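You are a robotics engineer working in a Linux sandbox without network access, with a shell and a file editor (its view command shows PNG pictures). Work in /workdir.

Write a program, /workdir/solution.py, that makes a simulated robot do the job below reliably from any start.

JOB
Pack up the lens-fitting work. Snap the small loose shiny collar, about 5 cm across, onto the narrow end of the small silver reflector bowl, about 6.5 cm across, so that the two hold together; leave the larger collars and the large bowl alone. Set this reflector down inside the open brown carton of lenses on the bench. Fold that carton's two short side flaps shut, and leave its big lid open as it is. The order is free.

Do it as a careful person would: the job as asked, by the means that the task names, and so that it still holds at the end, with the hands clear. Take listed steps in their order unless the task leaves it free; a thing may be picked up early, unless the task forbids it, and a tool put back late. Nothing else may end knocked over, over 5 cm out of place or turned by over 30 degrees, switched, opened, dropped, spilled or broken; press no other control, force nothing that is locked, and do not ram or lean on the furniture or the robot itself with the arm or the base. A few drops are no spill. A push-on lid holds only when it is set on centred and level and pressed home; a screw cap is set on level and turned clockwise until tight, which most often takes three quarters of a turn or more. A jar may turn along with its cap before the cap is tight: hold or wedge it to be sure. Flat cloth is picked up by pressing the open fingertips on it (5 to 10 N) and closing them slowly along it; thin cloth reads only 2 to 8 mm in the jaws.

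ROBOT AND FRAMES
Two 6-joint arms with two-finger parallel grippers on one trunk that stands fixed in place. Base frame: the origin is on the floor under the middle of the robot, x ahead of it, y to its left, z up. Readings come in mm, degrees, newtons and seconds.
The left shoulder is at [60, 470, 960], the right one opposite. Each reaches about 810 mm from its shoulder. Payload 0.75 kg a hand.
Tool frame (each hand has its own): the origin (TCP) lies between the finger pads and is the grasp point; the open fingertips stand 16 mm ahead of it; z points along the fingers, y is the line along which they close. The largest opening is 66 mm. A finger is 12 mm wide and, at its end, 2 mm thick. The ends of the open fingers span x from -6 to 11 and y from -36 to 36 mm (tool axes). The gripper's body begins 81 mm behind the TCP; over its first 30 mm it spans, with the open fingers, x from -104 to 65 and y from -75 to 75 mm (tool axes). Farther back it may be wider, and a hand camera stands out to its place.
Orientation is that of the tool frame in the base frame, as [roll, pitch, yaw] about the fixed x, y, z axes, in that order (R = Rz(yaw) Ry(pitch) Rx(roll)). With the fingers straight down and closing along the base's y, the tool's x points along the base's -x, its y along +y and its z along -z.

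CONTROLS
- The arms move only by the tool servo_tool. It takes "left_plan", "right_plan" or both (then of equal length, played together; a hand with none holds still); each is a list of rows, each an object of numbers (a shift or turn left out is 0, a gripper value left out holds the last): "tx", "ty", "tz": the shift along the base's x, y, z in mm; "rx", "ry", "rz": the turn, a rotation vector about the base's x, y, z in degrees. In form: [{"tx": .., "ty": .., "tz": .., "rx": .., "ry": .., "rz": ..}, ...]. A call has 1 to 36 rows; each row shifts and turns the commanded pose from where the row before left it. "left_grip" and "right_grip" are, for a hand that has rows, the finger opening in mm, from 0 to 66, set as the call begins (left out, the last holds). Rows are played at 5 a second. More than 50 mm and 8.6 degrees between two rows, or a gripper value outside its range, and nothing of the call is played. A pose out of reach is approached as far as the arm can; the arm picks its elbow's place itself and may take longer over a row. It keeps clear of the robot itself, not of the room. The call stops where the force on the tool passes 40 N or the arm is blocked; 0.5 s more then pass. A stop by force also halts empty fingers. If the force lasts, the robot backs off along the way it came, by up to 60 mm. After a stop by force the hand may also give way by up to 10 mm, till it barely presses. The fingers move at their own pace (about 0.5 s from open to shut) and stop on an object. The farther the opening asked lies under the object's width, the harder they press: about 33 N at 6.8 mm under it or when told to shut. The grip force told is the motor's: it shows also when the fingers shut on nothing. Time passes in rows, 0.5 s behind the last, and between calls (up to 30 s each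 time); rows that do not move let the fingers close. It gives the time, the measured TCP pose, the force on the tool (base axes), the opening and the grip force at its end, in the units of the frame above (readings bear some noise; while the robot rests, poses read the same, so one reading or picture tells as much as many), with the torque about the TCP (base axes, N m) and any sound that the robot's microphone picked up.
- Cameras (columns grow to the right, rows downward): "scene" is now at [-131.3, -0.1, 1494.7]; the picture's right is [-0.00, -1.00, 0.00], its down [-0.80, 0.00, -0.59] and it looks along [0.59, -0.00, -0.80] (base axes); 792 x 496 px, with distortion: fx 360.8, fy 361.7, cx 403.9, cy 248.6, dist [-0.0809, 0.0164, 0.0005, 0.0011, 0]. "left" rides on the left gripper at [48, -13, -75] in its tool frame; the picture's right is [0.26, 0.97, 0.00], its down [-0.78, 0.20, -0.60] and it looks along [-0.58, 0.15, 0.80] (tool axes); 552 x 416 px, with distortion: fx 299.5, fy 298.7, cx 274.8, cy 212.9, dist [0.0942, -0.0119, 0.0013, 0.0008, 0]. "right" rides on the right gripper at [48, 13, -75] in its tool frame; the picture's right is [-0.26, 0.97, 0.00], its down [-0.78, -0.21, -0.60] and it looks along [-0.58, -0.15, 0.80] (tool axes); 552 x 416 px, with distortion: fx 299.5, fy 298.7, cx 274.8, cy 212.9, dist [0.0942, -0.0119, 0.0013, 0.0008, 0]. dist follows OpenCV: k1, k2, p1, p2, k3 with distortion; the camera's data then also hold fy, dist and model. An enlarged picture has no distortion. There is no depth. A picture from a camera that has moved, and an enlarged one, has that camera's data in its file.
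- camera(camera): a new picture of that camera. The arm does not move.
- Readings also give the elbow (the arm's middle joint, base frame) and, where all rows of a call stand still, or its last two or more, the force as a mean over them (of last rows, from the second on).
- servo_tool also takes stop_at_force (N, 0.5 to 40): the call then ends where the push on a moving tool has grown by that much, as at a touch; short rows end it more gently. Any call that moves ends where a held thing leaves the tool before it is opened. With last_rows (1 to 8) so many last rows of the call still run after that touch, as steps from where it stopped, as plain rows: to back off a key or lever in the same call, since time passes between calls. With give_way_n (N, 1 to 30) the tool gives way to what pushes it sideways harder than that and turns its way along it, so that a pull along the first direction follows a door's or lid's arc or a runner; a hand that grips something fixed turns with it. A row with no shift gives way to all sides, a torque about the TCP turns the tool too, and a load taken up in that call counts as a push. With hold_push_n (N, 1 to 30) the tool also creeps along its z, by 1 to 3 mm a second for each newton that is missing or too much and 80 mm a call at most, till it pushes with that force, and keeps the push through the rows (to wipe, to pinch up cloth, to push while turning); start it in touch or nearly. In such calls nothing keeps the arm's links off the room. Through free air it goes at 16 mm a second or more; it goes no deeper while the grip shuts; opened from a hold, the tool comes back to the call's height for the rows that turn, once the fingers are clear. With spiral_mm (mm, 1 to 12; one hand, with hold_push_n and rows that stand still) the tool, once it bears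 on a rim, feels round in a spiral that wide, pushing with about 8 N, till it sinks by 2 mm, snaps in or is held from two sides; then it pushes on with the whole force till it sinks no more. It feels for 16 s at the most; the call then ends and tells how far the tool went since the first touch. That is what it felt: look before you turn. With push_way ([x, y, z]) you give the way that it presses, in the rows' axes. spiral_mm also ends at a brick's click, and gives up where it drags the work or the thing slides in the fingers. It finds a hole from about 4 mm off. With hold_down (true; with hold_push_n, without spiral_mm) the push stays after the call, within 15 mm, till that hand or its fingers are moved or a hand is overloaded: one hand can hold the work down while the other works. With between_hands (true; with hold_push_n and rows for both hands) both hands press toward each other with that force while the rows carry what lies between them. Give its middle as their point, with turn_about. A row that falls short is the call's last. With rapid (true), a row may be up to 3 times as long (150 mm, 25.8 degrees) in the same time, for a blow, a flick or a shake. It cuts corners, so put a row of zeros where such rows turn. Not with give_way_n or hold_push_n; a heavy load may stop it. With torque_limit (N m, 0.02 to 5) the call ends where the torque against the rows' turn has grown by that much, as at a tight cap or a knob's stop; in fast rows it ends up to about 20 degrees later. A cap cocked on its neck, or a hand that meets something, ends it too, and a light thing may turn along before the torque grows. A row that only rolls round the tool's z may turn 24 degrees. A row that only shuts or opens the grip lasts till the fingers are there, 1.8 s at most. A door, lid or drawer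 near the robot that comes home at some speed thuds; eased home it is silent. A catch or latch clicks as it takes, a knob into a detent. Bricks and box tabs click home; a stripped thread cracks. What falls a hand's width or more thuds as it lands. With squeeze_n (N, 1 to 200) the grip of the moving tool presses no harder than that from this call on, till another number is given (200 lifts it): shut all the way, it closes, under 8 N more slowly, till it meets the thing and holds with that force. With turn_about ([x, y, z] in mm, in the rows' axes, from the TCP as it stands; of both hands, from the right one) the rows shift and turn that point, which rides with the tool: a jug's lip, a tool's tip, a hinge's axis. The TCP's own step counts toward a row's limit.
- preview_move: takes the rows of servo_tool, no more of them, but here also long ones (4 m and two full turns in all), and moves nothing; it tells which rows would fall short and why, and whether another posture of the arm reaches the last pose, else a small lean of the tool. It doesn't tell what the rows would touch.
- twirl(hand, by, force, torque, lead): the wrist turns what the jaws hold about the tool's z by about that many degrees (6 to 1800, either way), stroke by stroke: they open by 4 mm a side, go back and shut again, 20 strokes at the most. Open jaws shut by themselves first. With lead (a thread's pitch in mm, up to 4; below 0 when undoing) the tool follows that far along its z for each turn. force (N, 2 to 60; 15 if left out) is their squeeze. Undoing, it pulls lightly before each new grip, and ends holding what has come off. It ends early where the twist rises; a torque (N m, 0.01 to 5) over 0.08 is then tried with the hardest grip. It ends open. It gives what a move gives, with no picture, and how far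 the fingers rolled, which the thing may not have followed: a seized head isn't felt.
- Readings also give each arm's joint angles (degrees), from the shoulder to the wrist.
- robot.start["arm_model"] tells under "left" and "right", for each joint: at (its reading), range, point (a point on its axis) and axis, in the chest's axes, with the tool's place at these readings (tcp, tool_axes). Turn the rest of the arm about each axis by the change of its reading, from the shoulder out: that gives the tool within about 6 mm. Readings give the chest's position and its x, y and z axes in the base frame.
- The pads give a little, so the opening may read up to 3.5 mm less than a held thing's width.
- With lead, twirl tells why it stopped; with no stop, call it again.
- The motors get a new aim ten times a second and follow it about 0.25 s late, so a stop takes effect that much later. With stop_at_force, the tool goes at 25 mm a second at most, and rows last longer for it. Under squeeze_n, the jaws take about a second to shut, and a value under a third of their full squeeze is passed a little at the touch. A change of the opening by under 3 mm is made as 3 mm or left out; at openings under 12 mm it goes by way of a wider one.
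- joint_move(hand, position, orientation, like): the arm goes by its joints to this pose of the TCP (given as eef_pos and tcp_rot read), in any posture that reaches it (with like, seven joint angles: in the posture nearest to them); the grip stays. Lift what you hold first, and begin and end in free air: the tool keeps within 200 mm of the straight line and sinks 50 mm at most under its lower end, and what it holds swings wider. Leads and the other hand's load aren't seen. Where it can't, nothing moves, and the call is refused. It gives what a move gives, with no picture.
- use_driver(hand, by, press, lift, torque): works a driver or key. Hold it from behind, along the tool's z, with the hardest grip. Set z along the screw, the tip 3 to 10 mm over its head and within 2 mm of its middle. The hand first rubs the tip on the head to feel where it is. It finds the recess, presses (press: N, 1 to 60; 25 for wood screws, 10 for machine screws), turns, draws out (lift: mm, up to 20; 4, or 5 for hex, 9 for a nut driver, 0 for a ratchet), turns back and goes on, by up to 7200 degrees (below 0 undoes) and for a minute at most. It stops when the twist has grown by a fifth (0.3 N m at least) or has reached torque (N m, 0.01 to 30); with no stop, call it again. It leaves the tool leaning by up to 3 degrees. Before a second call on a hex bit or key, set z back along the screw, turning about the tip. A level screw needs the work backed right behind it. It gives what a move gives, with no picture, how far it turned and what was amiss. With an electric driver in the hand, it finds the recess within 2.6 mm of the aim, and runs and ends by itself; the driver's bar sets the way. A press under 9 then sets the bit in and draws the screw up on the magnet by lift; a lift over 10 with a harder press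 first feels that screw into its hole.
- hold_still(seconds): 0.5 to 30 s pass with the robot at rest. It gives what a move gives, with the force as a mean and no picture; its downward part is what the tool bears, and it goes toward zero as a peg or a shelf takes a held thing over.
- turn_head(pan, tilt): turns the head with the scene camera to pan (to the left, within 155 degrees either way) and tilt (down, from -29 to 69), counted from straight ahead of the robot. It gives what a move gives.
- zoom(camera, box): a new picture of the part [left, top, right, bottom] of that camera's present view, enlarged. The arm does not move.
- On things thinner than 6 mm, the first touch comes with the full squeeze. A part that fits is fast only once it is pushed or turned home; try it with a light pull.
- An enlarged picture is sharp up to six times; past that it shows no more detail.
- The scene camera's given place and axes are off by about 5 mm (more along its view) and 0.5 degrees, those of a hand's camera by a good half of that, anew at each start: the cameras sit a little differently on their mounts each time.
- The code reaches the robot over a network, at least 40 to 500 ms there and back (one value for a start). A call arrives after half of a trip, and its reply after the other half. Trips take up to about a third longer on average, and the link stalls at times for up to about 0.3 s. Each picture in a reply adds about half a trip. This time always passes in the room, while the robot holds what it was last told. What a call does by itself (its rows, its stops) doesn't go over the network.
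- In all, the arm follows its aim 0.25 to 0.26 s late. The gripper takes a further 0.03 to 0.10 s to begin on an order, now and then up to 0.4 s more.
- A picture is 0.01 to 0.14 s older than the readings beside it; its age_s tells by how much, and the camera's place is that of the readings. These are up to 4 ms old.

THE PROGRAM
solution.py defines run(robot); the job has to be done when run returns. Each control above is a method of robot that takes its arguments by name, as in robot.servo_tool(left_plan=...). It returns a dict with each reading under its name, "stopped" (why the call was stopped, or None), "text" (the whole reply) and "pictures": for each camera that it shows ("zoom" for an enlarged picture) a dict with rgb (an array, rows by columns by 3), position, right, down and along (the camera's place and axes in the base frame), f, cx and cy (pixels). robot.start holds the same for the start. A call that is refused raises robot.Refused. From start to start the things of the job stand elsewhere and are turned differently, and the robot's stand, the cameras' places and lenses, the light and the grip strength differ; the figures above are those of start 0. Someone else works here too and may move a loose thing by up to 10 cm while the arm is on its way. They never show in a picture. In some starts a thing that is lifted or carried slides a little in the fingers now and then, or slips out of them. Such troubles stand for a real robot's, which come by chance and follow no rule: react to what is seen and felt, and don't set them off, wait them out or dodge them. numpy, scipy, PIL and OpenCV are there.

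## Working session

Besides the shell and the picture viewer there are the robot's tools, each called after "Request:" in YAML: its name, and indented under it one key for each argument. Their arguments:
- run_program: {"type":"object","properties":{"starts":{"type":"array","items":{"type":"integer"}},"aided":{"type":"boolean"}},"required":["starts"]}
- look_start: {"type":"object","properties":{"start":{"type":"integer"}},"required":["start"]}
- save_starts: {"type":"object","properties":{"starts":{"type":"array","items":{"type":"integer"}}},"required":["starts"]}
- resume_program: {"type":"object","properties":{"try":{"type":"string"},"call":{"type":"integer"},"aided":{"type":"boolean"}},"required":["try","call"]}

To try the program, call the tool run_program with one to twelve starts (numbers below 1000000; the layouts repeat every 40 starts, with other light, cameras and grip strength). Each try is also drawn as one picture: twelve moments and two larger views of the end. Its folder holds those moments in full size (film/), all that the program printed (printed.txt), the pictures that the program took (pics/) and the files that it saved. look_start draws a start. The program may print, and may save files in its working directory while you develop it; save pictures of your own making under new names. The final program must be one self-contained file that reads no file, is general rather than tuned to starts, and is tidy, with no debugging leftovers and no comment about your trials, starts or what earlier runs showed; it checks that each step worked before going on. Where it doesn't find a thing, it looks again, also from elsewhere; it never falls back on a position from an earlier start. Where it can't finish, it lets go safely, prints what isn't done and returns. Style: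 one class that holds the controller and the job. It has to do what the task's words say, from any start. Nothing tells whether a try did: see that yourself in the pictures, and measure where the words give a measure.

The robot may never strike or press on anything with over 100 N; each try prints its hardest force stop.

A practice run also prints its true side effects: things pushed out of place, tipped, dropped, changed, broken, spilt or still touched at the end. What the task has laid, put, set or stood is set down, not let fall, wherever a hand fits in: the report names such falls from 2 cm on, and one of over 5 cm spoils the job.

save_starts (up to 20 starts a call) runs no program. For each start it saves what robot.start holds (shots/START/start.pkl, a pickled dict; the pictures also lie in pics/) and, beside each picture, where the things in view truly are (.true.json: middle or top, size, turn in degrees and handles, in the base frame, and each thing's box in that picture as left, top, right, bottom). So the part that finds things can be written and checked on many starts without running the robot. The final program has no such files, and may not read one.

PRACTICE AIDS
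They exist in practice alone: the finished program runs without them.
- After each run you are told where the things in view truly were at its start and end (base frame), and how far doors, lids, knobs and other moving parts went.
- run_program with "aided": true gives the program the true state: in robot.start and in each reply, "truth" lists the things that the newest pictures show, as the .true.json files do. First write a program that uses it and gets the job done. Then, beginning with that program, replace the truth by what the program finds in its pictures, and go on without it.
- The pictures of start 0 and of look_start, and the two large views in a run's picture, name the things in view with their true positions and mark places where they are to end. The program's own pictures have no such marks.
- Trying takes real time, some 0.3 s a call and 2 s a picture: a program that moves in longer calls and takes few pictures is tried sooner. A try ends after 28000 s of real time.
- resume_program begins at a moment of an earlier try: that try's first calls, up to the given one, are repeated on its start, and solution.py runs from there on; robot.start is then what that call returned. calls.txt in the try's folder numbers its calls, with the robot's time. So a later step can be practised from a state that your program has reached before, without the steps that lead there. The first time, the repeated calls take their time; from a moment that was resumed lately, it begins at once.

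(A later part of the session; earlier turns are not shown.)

```bash
cd /workdir
cat > geo.py <<'E'
import pickle,sys,numpy as np,cv2
from scipy.spatial.transform import Rotation as Rot
from scipy.optimize import least_squares
from scipy.ndimage import map_coordinates,gaussian_filter
np.set_printoptions(precision=2,suppress=True,linewidth=160)
def proj(p,X):
    d=X-p['position'];z=d@p['along'];return np.stack([p['cx']+p['f']*(d@p['right'])/z,p['cy']+p['f']*(d@p['down'])/z],-1)
TH=np.linspace(0,2*np.pi,120,endpoint=False)
def ring(x,r,z,th=TH):
    return Rot.from_rotvec([x[3],x[4],0],degrees=True).apply(np.stack([r*np.cos(th),r*np.sin(th),z+0*th],-1))+x[:3]
def edges(p,g,x,r,z,pol,w):
    a=proj(p,ring(x,r,z));n=proj(p,ring(x,r,z,TH+.01))-a;n=np.stack([n[:,1],-n[:,0]],-1);n/=np.linalg.norm(n,axis=1)[:,None]
    n*=np.sign(((proj(p,ring(x,r+1,z))-a)*n).sum(1))[:,None]
    s=np.arange(-w,w+.01,.25);P=a[:,None]+s[None,:,None]*n[:,None]
    d=np.gradient(map_coordinates(g,[P[...,1],P[...,0]],order=1,mode='nearest'),axis=1)*4
    d=np.abs(d) if pol==0 else d*pol
    k=d.argmax(1);ok=(d.max(1)>4)&(k>0)&(k<len(s)-1)
    return P[np.arange(len(k)),k],n,ok
def calib(files,X0,rings,free,out):
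    ps=[pickle.load(open(f,'rb')) for f in files];gs=[gaussian_filter(p['rgb'].astype(float).mean(2),1) for p in ps]
    rings=np.array(rings,float);xs=[]
    for p,g in zip(ps,gs):
        gy,gx=np.gradient(gaussian_filter(g,1.5));best=(-1,)
        for dx in np.arange(-12,12,.7):
            for dy in np.arange(-12,12,.7):
                x=np.r_[X0+[dx,dy,0],0,0];sc=0
                for r,z,pol in rings[:2]:
                    a=proj(p,ring(x,r,z));n=proj(p,ring(x,r+1,z))-a;n/=np.linalg.norm(n,axis=1)[:,None]
                    v=map_coordinates(gx,a.T[::-1],order=1)*n[:,0]+map_coordinates(gy,a.T[::-1],order=1)*n[:,1]
                    sc+=np.minimum(np.abs(v) if pol==0 else v*pol,8).mean()
                if sc>best[0]:best=(sc,x)
        xs.append(best[1])
    xs=np.array(xs);free=np.array(free,bool)
    for it,w in enumerate((8,8,6,5,4,3,3,3)):
        E=[[edges(p,g,x,r,z,pol,w) for r,z,pol in rings] for p,g,x in zip(ps,gs,xs)]
        def res(v):
            X=v[:xs.size].reshape(-1,5);R=rings[:,:2].copy();R[free]=v[xs.size:]
            return np.concatenate([((proj(p,ring(x,r,z))-e)*n).sum(1)[ok] for p,x,EE in zip(ps,X,E) for (r,z),(e,n,ok) in zip(R,EE)]+[(X[:,3:]*.05).ravel()])
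        s=least_squares(res,np.r_[xs.ravel(),rings[:,:2][free]],loss='cauchy',f_scale=w/6)
        xs=s.x[:xs.size].reshape(-1,5);R=rings[:,:2].copy();R[free]=s.x[xs.size:];rings[:,:2]=R
    print(rings,np.median(np.abs(s.fun)));print(xs-np.r_[X0,0,0])
    ims=[]
    for p,x in zip(ps,xs):
        im=np.ascontiguousarray(p['rgb'][...,::-1]);im=cv2.resize(im,None,fx=2,fy=2,interpolation=cv2.INTER_CUBIC)
        for r,z,pol in rings:
            for a in proj(p,ring(x,r,z))*2+.5: cv2.circle(im,(int(round(a[0])),int(round(a[1]))),1,(0,0,255),-1)
        c=proj(p,x[:3]+[0,0,12])*2;x0=int(np.clip(c[0]-340,0,1104-680));y0=int(np.clip(c[1]-340,0,834-680));ims.append(im[y0:y0+680,x0:x0+680])
    return ims
if __name__=='__main__':
    a=calib([f'runs/006_start4/bowl{k}.pkl' for k in range(5)],np.array([555,371,760.]),[(33,1.5,-1),(21.5,26,1),(24,26,0)],[(0,0),(1,1),(1,1)],'')
    b=calib([f'runs/005_start4/col{k}.pkl' for k in range(5,10)],np.array([460,260,760.]),[(26.5,13,0),(8.3,23,1),(26.5,0,0)],[(0,1),(1,1),(0,0)],'')
    cv2.imwrite('v/a.png',cv2.resize(np.vstack([np.hstack([a[0],a[2],a[3]]),np.hstack([b[0],b[2],b[4]])]),None,fx=.8,fy=.8,interpolation=cv2.INTER_AREA))
E
python3 geo.py
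```

```text
[[33.    1.5  -1.  ]
 [20.45 22.66  1.  ]
 [23.33 22.58  0.  ]] 0.258792883029357
[[ 0.4   1.43  9.32 -0.41  0.74]
 [ 1.85  1.95 12.33  4.96  4.81]
 [-2.54  1.46  9.49 -0.38 -0.36]
 [-1.16  0.53 11.32 -1.87  2.03]
 [-3.35  3.19 10.33 -1.3  -0.7 ]]
[[26.5  16.91  0.  ]
 [ 8.3  31.15  1.  ]
 [26.5   0.    0.  ]] 0.28300766997947513
[[  8.37   5.42  -7.17   4.64  -4.49]
 [  2.     3.59  -9.34   1.51   0.29]
 [  2.15  12.2   -6.18  -0.52  -0.32]
 [  7.26 -11.81  -4.22  -1.9    2.09]
 [ 11.33  13.12  -5.21  -1.17  -1.08]]
```

View /workdir/v/a.png

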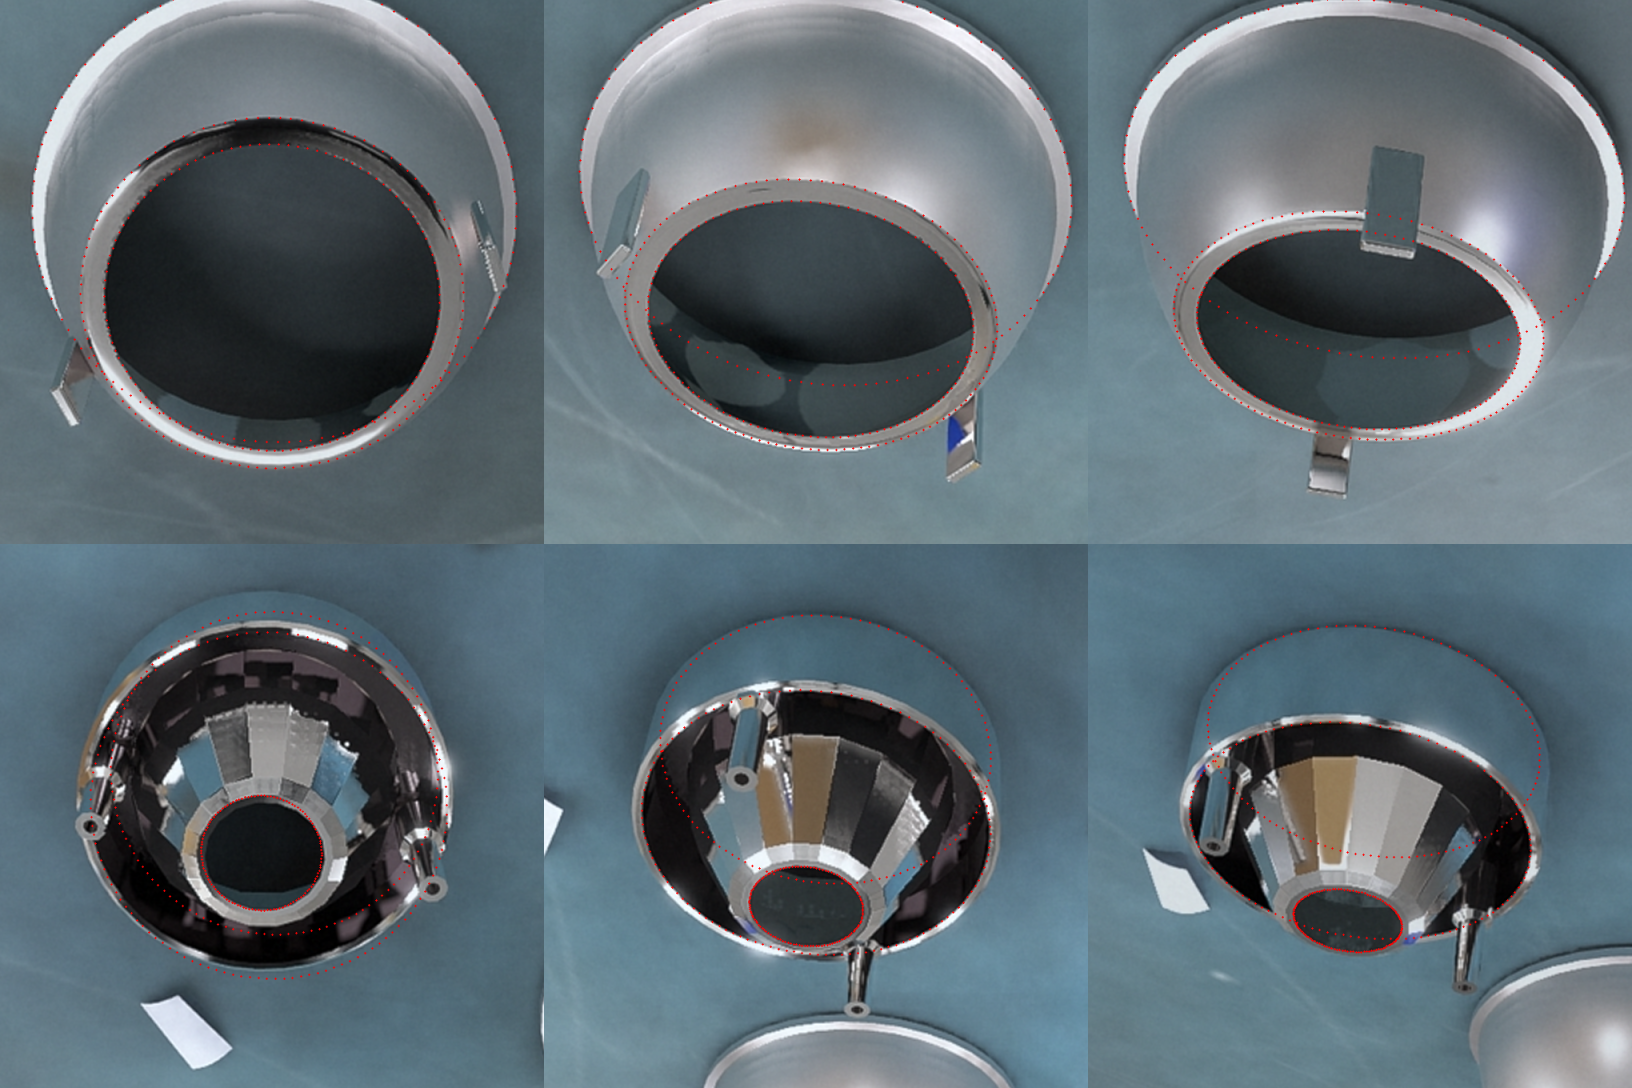

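```bash
cd /workdir && ls && cat base.py
```

```text
armfit.py
base.py
contents.py
exp1.py
exp2.py
exp3.py
exp4.py
exp5.py
exp6.py
exp7.py
feas.py
geo.py
mont.py
pics
runs
shots
solution.py
start0
tab.py
v
import numpy as np, cv2, json, pickle
from scipy.spatial.transform import Rotation as Rot

DOWN = Rot.from_euler('xyz', [180, 0, 180], degrees=True)
def RZ(a): return Rot.from_euler('z', a, degrees=True)
def proj(p, X):
    d = np.array(X, float) - p['position']
    x, y, z = d @ p['right'], d @ p['down'], d @ p['along']
    return np.array([p['cx'] + p['f'] * x / z, p['cy'] + p['f'] * y / z])

class Dev:
    def __init__(s, robot):
        s.robot = robot; s.r = robot.start; s.truth = {}; s.note(robot.start); s.log = []
    def note(s, r):
        for t in r.get('truth', []):
            if t['name'] == 'lens carton' and 'top' in t: continue
            s.truth[t['name']] = t
        if 'left_eef_pos' in r: s.r = r
        return r
    def pos(s, h): return np.array(s.r[h + '_eef_pos'])
    def rot(s, h): return Rot.from_euler('xyz', s.r[h + '_tcp_rot'], degrees=True)
    def show(s, h, tag=''):
        r = s.r
        print(tag, h[0], r['clock'], r[h + '_eef_pos'], r[h + '_tcp_rot'], 'F', r[h + '_contact_force'], 'op', r[h + '_opening'], r[h + '_finger_force'], r['stopped'] or '', {k: v for k, v in r.items() if 'sound' in k or 'mic' in k or 'heard' in k} or '')
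    def rows(s, h, rows, tag='', **kw):
        rows = [dict(zip(('tx', 'ty', 'tz', 'rx', 'ry', 'rz'), map(float, r))) for r in rows]
        if 'grip' in kw: kw[h + '_grip'] = kw.pop('grip')
        s.note(s.robot.servo_tool(**{h + '_plan': rows}, **kw)); s.show(h, tag)
        return s.r
    def by(s, h, d, rv=(0, 0, 0), step=30, rest=0, **kw):
        d = np.array(d, float); rv = np.array(rv, float)
        n = int(max(np.linalg.norm(d) / step, np.linalg.norm(rv) / 7)) + 1
        return s.rows(h, [np.r_[d, rv] / n] * n + [np.zeros(6)] * rest, **kw)
    def go(s, h, pos, R=None, n=1, **kw):
        for i in range(n):
            rv = np.zeros(3) if R is None else np.degrees((R * s.rot(h).inv()).as_rotvec())
            s.by(h, np.array(pos) - s.pos(h), rv, **kw)
    def keep(s, r, cam, name):
        s.note(r)
        p = dict(r['pictures'][cam]); p['read'] = {k: v for k, v in s.r.items() if k not in ('pictures', 'text', 'truth')}
        p['truth'] = {k: v for k, v in s.truth.items() if k not in ('lens', 'tissue paper')}
        if name: pickle.dump(p, open(name + '.pkl', 'wb'))
        return p
    def cam(s, c, name=None): return s.keep(s.robot.camera(camera=c), c, name)
    def zoom(s, c, box, name=None): return s.keep(s.robot.zoom(camera=c, box=[int(v) for v in box]), 'zoom', name)
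    def zoom_at(s, c, p, X, rad, name=None):
        u, v = proj(p, X); H, W = p['rgb'].shape[:2]
        h = rad * p['f'] / ((np.array(X) - p['position']) @ p['along']); w = h * W / H
        u = np.clip(u, w, W - w); v = np.clip(v, h, H - h)
        return s.zoom(c, [max(u - w, 0), max(v - h, 0), min(u + w, W), min(v + h, H)], name)
    def tr(s, *names):
        for n in names:
            t = s.truth.get(n, {})
            print('   TRUE', n, {k: t[k] for k in ('centre', 'yaw', 'tilt', 'foot_top_z', 'now') if k in t})
```

```bash
cd /workdir && cat geo.py && cat armfit.py && cat feas.py && ls runs
```

```text
import pickle,sys,numpy as np,cv2
from scipy.spatial.transform import Rotation as Rot
from scipy.optimize import least_squares
from scipy.ndimage import map_coordinates,gaussian_filter
np.set_printoptions(precision=2,suppress=True,linewidth=160)
def proj(p,X):
    d=X-p['position'];z=d@p['along'];return np.stack([p['cx']+p['f']*(d@p['right'])/z,p['cy']+p['f']*(d@p['down'])/z],-1)
TH=np.linspace(0,2*np.pi,120,endpoint=False)
def ring(x,r,z,th=TH):
    return Rot.from_rotvec([x[3],x[4],0],degrees=True).apply(np.stack([r*np.cos(th),r*np.sin(th),z+0*th],-1))+x[:3]
def edges(p,g,x,r,z,pol,w):
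    a=proj(p,ring(x,r,z));n=proj(p,ring(x,r,z,TH+.01))-a;n=np.stack([n[:,1],-n[:,0]],-1);n/=np.linalg.norm(n,axis=1)[:,None]
    n*=np.sign(((proj(p,ring(x,r+1,z))-a)*n).sum(1))[:,None]
    s=np.arange(-w,w+.01,.25);P=a[:,None]+s[None,:,None]*n[:,None]
    d=np.gradient(map_coordinates(g,[P[...,1],P[...,0]],order=1,mode='nearest'),axis=1)*4
    d=np.abs(d) if pol==0 else d*pol
    k=d.argmax(1);ok=(d.max(1)>4)&(k>0)&(k<len(s)-1)
    return P[np.arange(len(k)),k],n,ok
def calib(files,X0,rings,free,out):
    ps=[pickle.load(open(f,'rb')) for f in files];gs=[gaussian_filter(p['rgb'].astype(float).mean(2),1) for p in ps]
    rings=np.array(rings,float);xs=[]
    for p,g in zip(ps,gs):
        gy,gx=np.gradient(gaussian_filter(g,1.5));best=(-1,)
        for dx in np.arange(-12,12,.7):
            for dy in np.arange(-12,12,.7):
                x=np.r_[X0+[dx,dy,0],0,0];sc=0
                for r,z,pol in rings[:2]:
                    a=proj(p,ring(x,r,z));n=proj(p,ring(x,r+1,z))-a;n/=np.linalg.norm(n,axis=1)[:,None]
                    v=map_coordinates(gx,a.T[::-1],order=1)*n[:,0]+map_coordinates(gy,a.T[::-1],order=1)*n[:,1]
                    sc+=np.minimum(np.abs(v) if pol==0 else v*pol,8).mean()
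                if sc>best[0]:best=(sc,x)
        xs.append(best[1])
    xs=np.array(xs);free=np.array(free,bool)
    for it,w in enumerate((8,8,6,5,4,3,3,3)):
        E=[[edges(p,g,x,r,z,pol,w) for r,z,pol in rings] for p,g,x in zip(ps,gs,xs)]
        def res(v):
            X=v[:xs.size].reshape(-1,5);R=rings[:,:2].copy();R[free]=v[xs.size:]
            return np.concatenate([((proj(p,ring(x,r,z))-e)*n).sum(1)[ok] for p,x,EE in zip(ps,X,E) for (r,z),(e,n,ok) in zip(R,EE)]+[(X[:,3:]*.05).ravel()])
        s=least_squares(res,np.r_[xs.ravel(),rings[:,:2][free]],loss='cauchy',f_scale=w/6)
        xs=s.x[:xs.size].reshape(-1,5);R=rings[:,:2].copy();R[free]=s.x[xs.size:];rings[:,:2]=R
    print(rings,np.median(np.abs(s.fun)));print(xs-np.r_[X0,0,0])
    ims=[]
    for p,x in zip(ps,xs):
        im=np.ascontiguousarray(p['rgb'][...,::-1]);im=cv2.resize(im,None,fx=2,fy=2,interpolation=cv2.INTER_CUBIC)
        for r,z,pol in rings:
            for a in proj(p,ring(x,r,z))*2+.5: cv2.circle(im,(int(round(a[0])),int(round(a[1]))),1,(0,0,255),-1)
        c=proj(p,x[:3]+[0,0,12])*2;x0=int(np.clip(c[0]-340,0,1104-680));y0=int(np.clip(c[1]-340,0,834-680));ims.append(im[y0:y0+680,x0:x0+680])
    return ims
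if __name__=='__main__':
    a=calib([f'runs/006_start4/bowl{k}.pkl' for k in range(5)],np.array([555,371,760.]),[(33,1.5,-1),(21.5,26,1),(24,26,0)],[(0,0),(1,1),(1,1)],'')
    b=calib([f'runs/005_start4/col{k}.pkl' for k in range(5,10)],np.array([460,260,760.]),[(26.5,13,0),(8.3,23,1),(26.5,0,0)],[(0,1),(1,1),(0,0)],'')
    cv2.imwrite('v/a.png',cv2.resize(np.vstack([np.hstack([a[0],a[2],a[3]]),np.hstack([b[0],b[2],b[4]])]),None,fx=.8,fy=.8,interpolation=cv2.INTER_AREA))
import pickle,sys,numpy as np
from scipy.spatial.transform import Rotation as Rot
np.set_printoptions(precision=2,suppress=True,linewidth=160)
A=[0,1,3,4,5,6]
def jac(m,q):
    R=np.eye(3);t=np.zeros(3);ax=[];pt=[]
    for j in A:
        a=R@np.array(m['axis'][j]);p=R@np.array(m['point'][j])+t
        ax.append(a);pt.append(p)
        Q=Rot.from_rotvec(a*np.radians(q[j]-m['at'][j])).as_matrix()
        R=Q@R;t=Q@(t-p)+p
    tcp=R@np.array(m['tcp'])+t
    return np.array([np.r_[np.cross(a,tcp-p)*np.pi/180,a] for a,p in zip(ax,pt)]).T,tcp
import PIL.Image as I, PIL.ImageDraw as D
im=I.new('RGB',(1500,250*2*len(sys.argv[1:])),'white');dr=D.Draw(im);row=0
for f in sys.argv[1:]:
  M,log=pickle.load(open(f,'rb'))
  for h in('left','right'):
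    E=[];T=[];DQ=[];prev=None
    for l in log:
        if l['h']!=h: continue
        r=l['r'];q=np.array(r[h+'_joint angles']);J,tcp=jac(M[h],q)
        e=np.r_[l['cp']-r[h+'_eef_pos'],np.degrees((Rot.from_matrix(l['cr'])*Rot.from_euler('xyz',r[h+'_tcp_rot'],degrees=True).inv()).as_rotvec())]
        w=np.r_[np.array(r[h+'_contact_force'])/1000*180/np.pi,r[h+'_torque']]
        E.append(np.linalg.solve(J,e));T.append(J.T@w);DQ.append(np.zeros(6) if prev is None else q[A]-prev);prev=q[A]
    E,T,DQ=map(np.array,(E,T,DQ))
    print(f,h,'fk err',tcp+[0,0,960]-r[h+'_eef_pos'])
    for j in range(6):
        k,c=np.polyfit(T[:,j],E[:,j],1);res=E[:,j]-k*T[:,j]-c
        up=DQ[:,j]>1;dn=DQ[:,j]<-1
        print(' j',j,'deg/Nm %.2f off %.2f res %.2f'%(k,c,res.std()),'tau+ %.2f(%.2f) tau- %.2f(%.2f)'%(T[up,j].mean(),T[up,j].std(),T[dn,j].mean(),T[dn,j].std()),'e+ %.2f(%.2f) e- %.2f(%.2f)'%(E[up,j].mean(),E[up,j].std(),E[dn,j].mean(),E[dn,j].std()))
        sx=np.abs(T[:,j]).max();sy=np.abs(E[:,j]).max()
        dr.rectangle([j*250,row*250,j*250+249,row*250+249],outline='black');dr.text((j*250+3,row*250+3),'%.2f Nm %.2f deg'%(sx,sy),fill='black')
        for t,e,dq in zip(T[:,j],E[:,j],DQ[:,j]):
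            x=j*250+125+115*t/sx;y=row*250+125-115*e/sy
            dr.ellipse([x-2,y-2,x+2,y+2],fill='red' if dq>.5 else 'blue' if dq<-.5 else 'gray')
    row+=1
im.save('v/a.png')
import numpy as np, itertools
from scipy.spatial.transform import Rotation as Rot
DOWN = Rot.from_euler('xyz', [180, 0, 180], degrees=True)
def RZ(a): return Rot.from_euler('z', a, degrees=True)
def box(x,y,z,n=4): return np.array(list(itertools.product(np.linspace(*x,n),np.linspace(*y,n),np.linspace(*z,n))))
def grip(op):
    P=[]
    for s in(1,-1):
        for z in np.linspace(16,-81,12):
            w=np.interp(-z,[-16,44,81],[6,27,22]);t=np.interp(-z,[-16,44,81],[3,26,28])
            P+=[(x,s*y,z) for x in(-w,0,w) for y in(op/2,op/2+t)]
    cam=[(x,y,z) for x,z in((54,-62),(65,-73),(50,-85),(40,-75)) for y in(-23,-3)]
    d4=[(x,y,z) for x,z in((-92,-97),(-104,-125),(-50,-113)) for y in(-22,0,22)]
    return np.vstack([P,box((-34,34),(-75,75),(-81,-111),6),cam,d4])
G=grip(62)
def clear(P):
    # distance to the walls (carton frame); outside region treated as solid up to the rim
    d_in=np.minimum(82-np.abs(P[:,0]),148-np.abs(P[:,1]));dz=P[:,2]-882
    return np.where(d_in>0,np.hypot(d_in,np.maximum(dz,0)),dz).min()
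for nm,O in dict(A=(462,-68),B=(462,-118),C=(412,-118),D=(412,-68),E=(412,-18),F=(512,-118),G=(462,-168)).items():
    S=RZ(10).apply([60-O[0],470-O[1],960])
    for flip in(0,1):
      for vmax in (30,60):
        best=(-99,)
        for a in range(10,50,5):
            for t in range(-95,-20,5):
                R=RZ(t)*Rot.from_euler('y',-a,degrees=True)*DOWN*RZ(180*flip)
                Q=R.apply(G);w=R.apply([0,0,-200])
                for u in range(-20,41,10):
                    for v in range(0,vmax+1,10):
                        T=np.array([u,v,792+26+15])
                        if np.linalg.norm(T+w-S)>597: continue
                        c=clear(Q+T)
                        if c>best[0]: best=(round(c),a,t,u,v)
        print(nm,'flip',flip,'vmax',vmax,best)
002_start1
004_start4
005_start4
006_start4
007_start4
008_start4
009_start4
009_start9
010_start4
011_start25
011_start38
011_start6
```

View /workdir/start0/pics/000_scene.png

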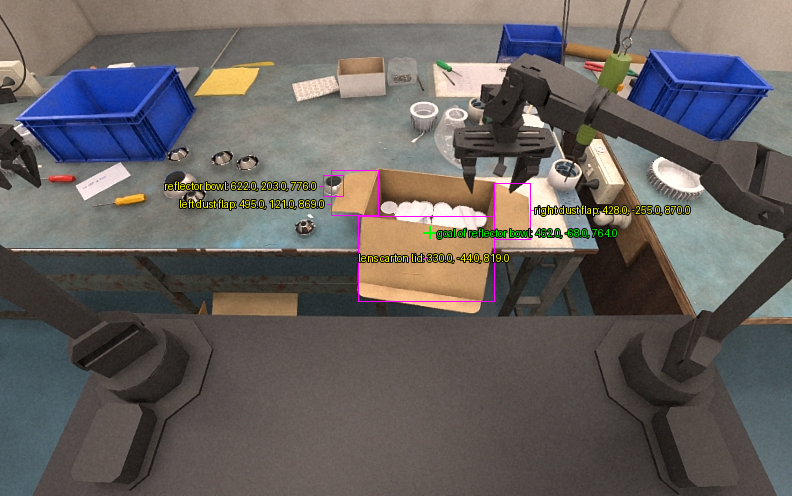

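```bash
cd /workdir && cat exp3.py exp4.py exp5.py exp6.py exp7.py; ls runs/008_start4 runs/007_start4; python3 -c "
import pickle
s=pickle.load(open('shots/0/start.pkl','rb'))
print(s.keys()); print(s['arm_model'])
print({k:v for k,v in s['pictures']['scene'].items() if k!='rgb'})
print({k:v for k,v in s['pictures']['left'].items() if k!='rgb'})
"
```

```text
def run(robot):
    d = Dev(robot); h = 'left'
    d.go(h, [450, 260, 880], DOWN)
    d.cam(h); C = np.array(d.truth['reflector collar']['centre'])
    d.go(h, [C[0], C[1], 830], DOWN, n=2)
    d.cam(h, 'a')
    d.go(h, [C[0], C[1], 800], DOWN)
    d.cam(h, 'b')
    d.go(h, [C[0], C[1], 788], DOWN)
    d.by(h, [0, 0, -25], step=2, stop_at_force=6, tag='touch')
    d.cam(h, 'c')
    d.by(h, [0, 0, 12], tag='up')
    d.by(h, [0, 0, 0], grip=40, rest=3, tag='grip')
    d.cam(h, 'd'); d.tr('reflector collar')
    d.by(h, [0, 0, 100], tag='lift')
    p = d.cam(h, 'e'); d.tr('reflector collar', 'reflector bowl')
    B = np.array(d.truth['reflector bowl']['centre']); yaw = d.truth['reflector bowl']['yaw']
    # show the underside to the head camera
    R = Rot.from_euler('y', 100, degrees=True) * DOWN
    R = RZ(-60) * Rot.from_euler('y', -100, degrees=True) * DOWN
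    d.go(h, [420, 260, 1000], DOWN)
    d.go(h, [400, 130, 1080], RZ(-100) * Rot.from_euler('y', -100, degrees=True) * DOWN, n=2)
    d.go('right', [330, -100, 1100], RZ(80) * Rot.from_euler('y', -55, degrees=True) * DOWN, n=2)
    p = d.cam('right', 'f'); d.tr('reflector collar')
    d.zoom_at('right', p, d.pos(h), 50, 'g')
    p = d.cam('scene', 'h')
    d.zoom_at('scene', p, d.pos(h), 50, 'i')
def extra(r):
    for l in r['text'].split('\n'):
        if not l.startswith(('left_', 'right_', 'chest', 'head', 'clock', 'left joints', 'right joints')): print('    >', l)
def run(robot):
    d = Dev(robot); h = 'left'
    d.cam(h); B = np.array(d.truth['reflector bowl']['centre']); yaw = d.truth['reflector bowl']['yaw']
    R = RZ((yaw + 90) % 180 - 90) * DOWN
    d.go(h, [B[0], B[1], 870], R)
    for z in (845, 830, 822, 818):
        d.cam(h); d.tr('reflector collar', 'reflector bowl')
        B = np.array(d.truth['reflector bowl']['centre']); C = np.array(d.truth['reflector collar']['centre'])
        P = d.pos(h) + B - C; P[2] = z
        d.go(h, P, R, rest=2)
    def look(n):
        d.cam(h, n); d.tr('reflector collar', 'reflector bowl')
        d.zoom_at('scene', d.sp, B + [0, 0, 10], 45, n + 's')
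    d.sp = d.cam('scene')
    look('a')
    extra(d.by(h, [0, 0, -30], step=1.5, stop_at_force=5, tag='touch'))
    look('b')
    for f in (8, 15, 25):
        extra(d.by(h, [0, 0, 0], rest=8, hold_push_n=f, tag='push'))
        look('c%d' % f)
    extra(d.by(h, [0, 0, 60], step=10, tag='lift'))
    look('d')
def run(robot):
    d = Dev(robot); rng = np.random.default_rng(int(robot.start['left_eef_pos'][0] * 10))
    log = []
    for h, c in (('left', [520, 300, 900]), ('right', [420, -150, 1020])):
        c = np.array(c, float)
        cp = d.pos(h); cr = d.rot(h)
        def mv(dp, rv, rest):
            nonlocal cp, cr
            dp = np.array(dp, float); rv = np.array(rv, float)
            n = int(max(np.linalg.norm(dp) / 25, np.linalg.norm(rv) / 6)) + 1
            rows = [dict(zip(('tx', 'ty', 'tz', 'rx', 'ry', 'rz'), map(float, np.r_[dp, rv] / n)))] * n + [{'tx': 0.0}] * rest
            d.note(robot.servo_tool(**{h + '_plan': rows}))
            cp = cp + dp; cr = Rot.from_rotvec(rv, degrees=True) * cr
            log.append(dict(h=h, cp=cp, cr=cr.as_matrix(), dp=dp, rv=rv, rest=rest, r={k: v for k, v in d.r.items() if k not in ('pictures', 'text', 'truth')}))
        mv([c[0] - cp[0], c[1] - cp[1], 0], np.degrees((DOWN * cr.inv()).as_rotvec()), 3)
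        mv(c - cp, [0, 0, 0], 3)
        for i in range(45):
            if i % 3 == 0:
                tp = c + rng.uniform(-1, 1, 3) * [90, 70, 40]; tr = Rot.from_rotvec(rng.uniform(-1, 1, 3) * [8, 8, 50], degrees=True) * DOWN
                mv(tp - cp, np.degrees((tr * cr.inv()).as_rotvec()), 3)
            else:
                s = rng.choice([2, 5, 12])
                mv(rng.normal(size=3) * s, rng.normal(size=3) * s / 6, 3)
    pickle.dump((robot.start['arm_model'], log), open('arm.pkl', 'wb'))
def tool(t, tilt):
    """fingers lean toward horizontal heading t (deg) by tilt; camera on the lower side"""
    return RZ(t) * Rot.from_euler('y', -tilt, degrees=True) * DOWN
def run(robot):
    d = Dev(robot); h = 'right'
    O = np.array([462, -68, 0.]); U = np.array([.985, -.174, 0]); V = np.array([.174, .985, 0]); Z = np.array([0, 0, 1.])
    d.go(h, [440, -90, 960], tool(0, -15), n=2)
    p = d.cam(h, 'top')
    d.go(h, [330, -180, 1050], tool(0, 0))
    d.go('left', [330, 200, 1050], tool(90, 0))
    p = d.cam('scene'); d.zoom_at('scene', p, d.pos('left') + [0, 0, 90], 130, 'side')
    d.go('left', [330, 200, 1050], tool(0, 0))
    d.go(h, [300, -100, 1100], tool(90, 55), n=2)
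    p = d.cam(h); d.zoom_at(h, p, d.pos('left') + [0, 0, 90], 130, 'side2')
    d.go(h, [300, -300, 1000], tool(40, 45), grip=0)
    def tip(ang, r, u=-45): return O + U * u + V * (-148 + r * np.cos(np.radians(ang))) + Z * (882 + r * np.sin(np.radians(ang)))
    def pose(ang, r):
        R = tool(np.interp(ang, [0, 180], [20, 45]), np.interp(ang, [0, 150], [5, 50]))
        return tip(ang, r) - R.apply([0, 0, 16]), R
    P, R = pose(210, 130); P[2] = 950; d.go(h, P, R)
    P, R = pose(205, 125); d.go(h, P, R)
    P, R = pose(215, 72); d.go(h, P, R)
    d.cam('scene'); d.tr('right dust flap')
    for a in (190, 170, 150, 130, 110, 90, 70, 50, 30, 15, 3):
        P, R = pose(a, 62); d.go(h, P, R)
        if a in (150, 90, 3): d.cam('scene'); d.tr('right dust flap', 'lens carton')
    for a in (3, -20, -45, -70):
        P, R = pose(a, 55); d.go(h, P, R)
        d.cam(h); d.tr('right dust flap')
        d.go(h, [P[0], P[1], 1000], R)
        d.cam(h); d.tr('right dust flap')
        d.note(robot.hold_still(seconds=5))
        d.cam('scene'); d.tr('right dust flap', 'lens carton')
        for b in (60, 30, 10): d.go(h, *pose(b, 55))
    d.go(h, [P[0], P[1], 1000], R)
def tool(t, tilt): return RZ(t) * Rot.from_euler('y', -tilt, degrees=True) * DOWN
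def run(robot):
    d = Dev(robot); h = 'right'
    p = d.cam('scene'); O = np.array(d.truth['lens carton lid']['centre']) + [132, -24, 0]; O[2] = 790
    robot.turn_head(pan=15, tilt=48)
    d.go('left', [330, 560, 1050], tool(0, 0))
    d.go(h, [O[0] - 10, O[1] - 15, 1000], tool(20, -5), n=2)
    p = d.cam(h, 'top')
    d.zoom_at(h, p, O, 130, 'topz')
    p = d.cam('scene', 'scene')
    d.go('left', [O[0] - 80, O[1] + 330, 900], tool(-50, 15), n=2)
    d.cam('left', 'left'); d.tr('reflector bowl', 'reflector collar')
    print(O)
runs/007_start4:
a.pkl
b.pkl
c.pkl
calls.txt
d.pkl
e.pkl
f.pkl
film
film.png
g.pkl
h.pkl
i.pkl
pics
printed.txt
solution.py

runs/008_start4:
a.pkl
as.pkl
b.pkl
bs.pkl
c15.pkl
c15s.pkl
c25.pkl
c25s.pkl
c8.pkl
c8s.pkl
calls.txt
d.pkl
ds.pkl
film
film.png
pics
printed.txt
solution.py
dict_keys(['stopped', 'text', 'clock', 'left_eef_pos', 'left_tcp_rot', 'left_contact_force', 'left_torque', 'left_opening', 'left_finger_force', 'left_joint angles', 'left_elbow', 'right_eef_pos', 'right_tcp_rot', 'right_contact_force', 'right_torque', 'right_opening', 'right_finger_force', 'right_joint angles', 'right_elbow', 'chest position', 'chest axes', 'head pan, tilt', 'pictures', 'arm_model'])
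{'left': {'at': [-43.76, 2.52, 0.0, 83.39, -0.09, 96.08, -43.73], 'range': [[-175.0, 175.0], [-104.0, 70.0], [0.0, 0.0], [2.0, 178.0], [-175.0, 175.0], [-105.0, 126.0], [-175.0, 175.0]], 'point': [[60.0, 470.0, -48.1], [60.0, 470.0, 0.0], [60.0, 470.0, 0.0], [112.5, 520.3, 297.1], [256.6, 658.2, 311.4], [328.6, 727.2, 318.5], [325.9, 724.8, 213.8]], 'axis': [[0.0, 0.0, -1.0], [-0.6916, 0.7223, 0.0], [0.0, 0.0, 0.0], [-0.6916, 0.7223, 0.0], [-0.7205, -0.6898, -0.0714], [-0.6917, 0.7222, 0.0016], [0.0262, 0.0229, 0.9994]], 'slides': [False, False, False, False, False, False, False], 'tcp': [323.5, 722.6, 118.9], 'tool_axes': [[-0.9997, -0.0011, 0.0254], [-0.0017, 0.9997, -0.0229], [-0.0254, -0.0229, -0.9994]]}, 'right': {'at': [50.38, 8.54, 0.0, 77.81, 0.04, 94.14, 50.22], 'range': [[-175.0, 175.0], [-104.0, 70.0], [0.0, 0.0], [2.0, 178.0], [-175.0, 175.0], [-105.0, 126.0], [-175.0, 175.0]], 'point': [[60.0, -470.0, -48.0], [60.0, -470.0, 0.0], [60.0, -470.0, 0.0], [126.0, -390.3, 287.8], [253.3, -236.6, 300.5], [316.9, -159.7, 306.9], [316.3, -160.4, 202.2]], 'axis': [[0.0, 0.0, 1.0], [-0.7703, 0.6377, 0.0], [0.0, 0.0, 0.0], [-0.7703, 0.6377, 0.0], [0.6364, 0.7687, 0.0636], [-0.7703, 0.6377, 0.0007], [-0.006, -0.0062, -1.0]], 'slides': [False, False, False, False, False, False, False], 'tcp': [315.8, -160.9, 107.2], 'tool_axes': [[-1.0, -0.002, 0.0052], [-0.002, 1.0, -0.0062], [-0.0052, -0.0062, -1.0]]}}
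{'position': array([-1.3130e+02, -1.0000e-01,  1.4947e+03]), 'right': array([-0.0016, -1.    ,  0.    ]), 'down': array([-0.8038,  0.0012, -0.5949]), 'along': array([ 0.5949, -0.0009, -0.8038]), 'f': 360.8, 'cx': 403.9, 'cy': 248.6, 'fy': 361.7, 'dist': array([-0.0809,  0.0164,  0.0005,  0.0011,  0.    ]), 'model': 'radial', 'age_s': 0.114}
{'position': array([ 276.6,  711.4, 1155.2]), 'right': array([-0.256 ,  0.9665, -0.0154]), 'down': array([0.79  , 0.2184, 0.5728]), 'along': array([ 0.5571,  0.1344, -0.8195]), 'f': 299.5, 'cx': 274.8, 'cy': 212.9, 'fy': 298.7, 'dist': array([ 0.0942, -0.0119,  0.0013,  0.0008,  0.    ]), 'model': 'radial', 'age_s': 0.139}
```

```bash
cd /workdir && cat mont.py; python3 - <<'E'
import pickle,cv2,numpy as np
fs=['runs/007_start4/a.pkl','runs/007_start4/d.pkl','runs/008_start4/a.pkl','runs/008_start4/as.pkl','runs/006_start4/bowl0.pkl','runs/005_start4/col5.pkl']
ims=[]
for f in fs:
    p=pickle.load(open(f,'rb')); im=p['rgb'][...,::-1]
    ims.append(cv2.resize(im,(552,416)))
    print(f,p['read']['left_eef_pos'],p['read']['left_tcp_rot'],p['f'])
cv2.imwrite('v/a.png',np.vstack([np.hstack(ims[:3]),np.hstack(ims[3:])]))
E
```

```text
import sys
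from PIL import Image, ImageDraw
def mont(files,out,cols=2,w=None):
    ims=[Image.open(f).convert('RGB') for f in files]
    if w: ims=[i.resize((w,int(i.height*w/i.width))) for i in ims]
    W=max(i.width for i in ims);H=max(i.height for i in ims)
    M=Image.new('RGB',(W*cols,H*((len(ims)+cols-1)//cols)))
    for k,(i,f) in enumerate(zip(ims,files)):
        ImageDraw.Draw(i).text((3,3),'/'.join(f.split('/')[-3::2]),fill=(255,255,0))
        M.paste(i,(W*(k%cols),H*(k//cols)))
    M.save(out)
if __name__=='__main__':
    mont(sys.argv[4:],sys.argv[1],int(sys.argv[2]),int(sys.argv[3]) or None)
runs/007_start4/a.pkl [461.8, 260.4, 829.4] [-179.6, 0.4, -179.9] 299.5
runs/007_start4/d.pkl [455.2, 261.6, 777.1] [179.3, -1.3, 180.0] 299.5
runs/008_start4/a.pkl [553.1, 375.5, 818.6] [179.9, 0.0, 121.1] 299.5
runs/008_start4/as.pkl [553.1, 375.5, 818.6] [179.9, 0.0, 121.1] 5035.0
runs/006_start4/bowl0.pkl [544.6, 372.2, 842.7] [180.0, 0.1, -179.9] 696.3
runs/005_start4/col5.pkl [449.6, 257.9, 844.3] [-179.7, 0.1, 179.9] 669.3
```

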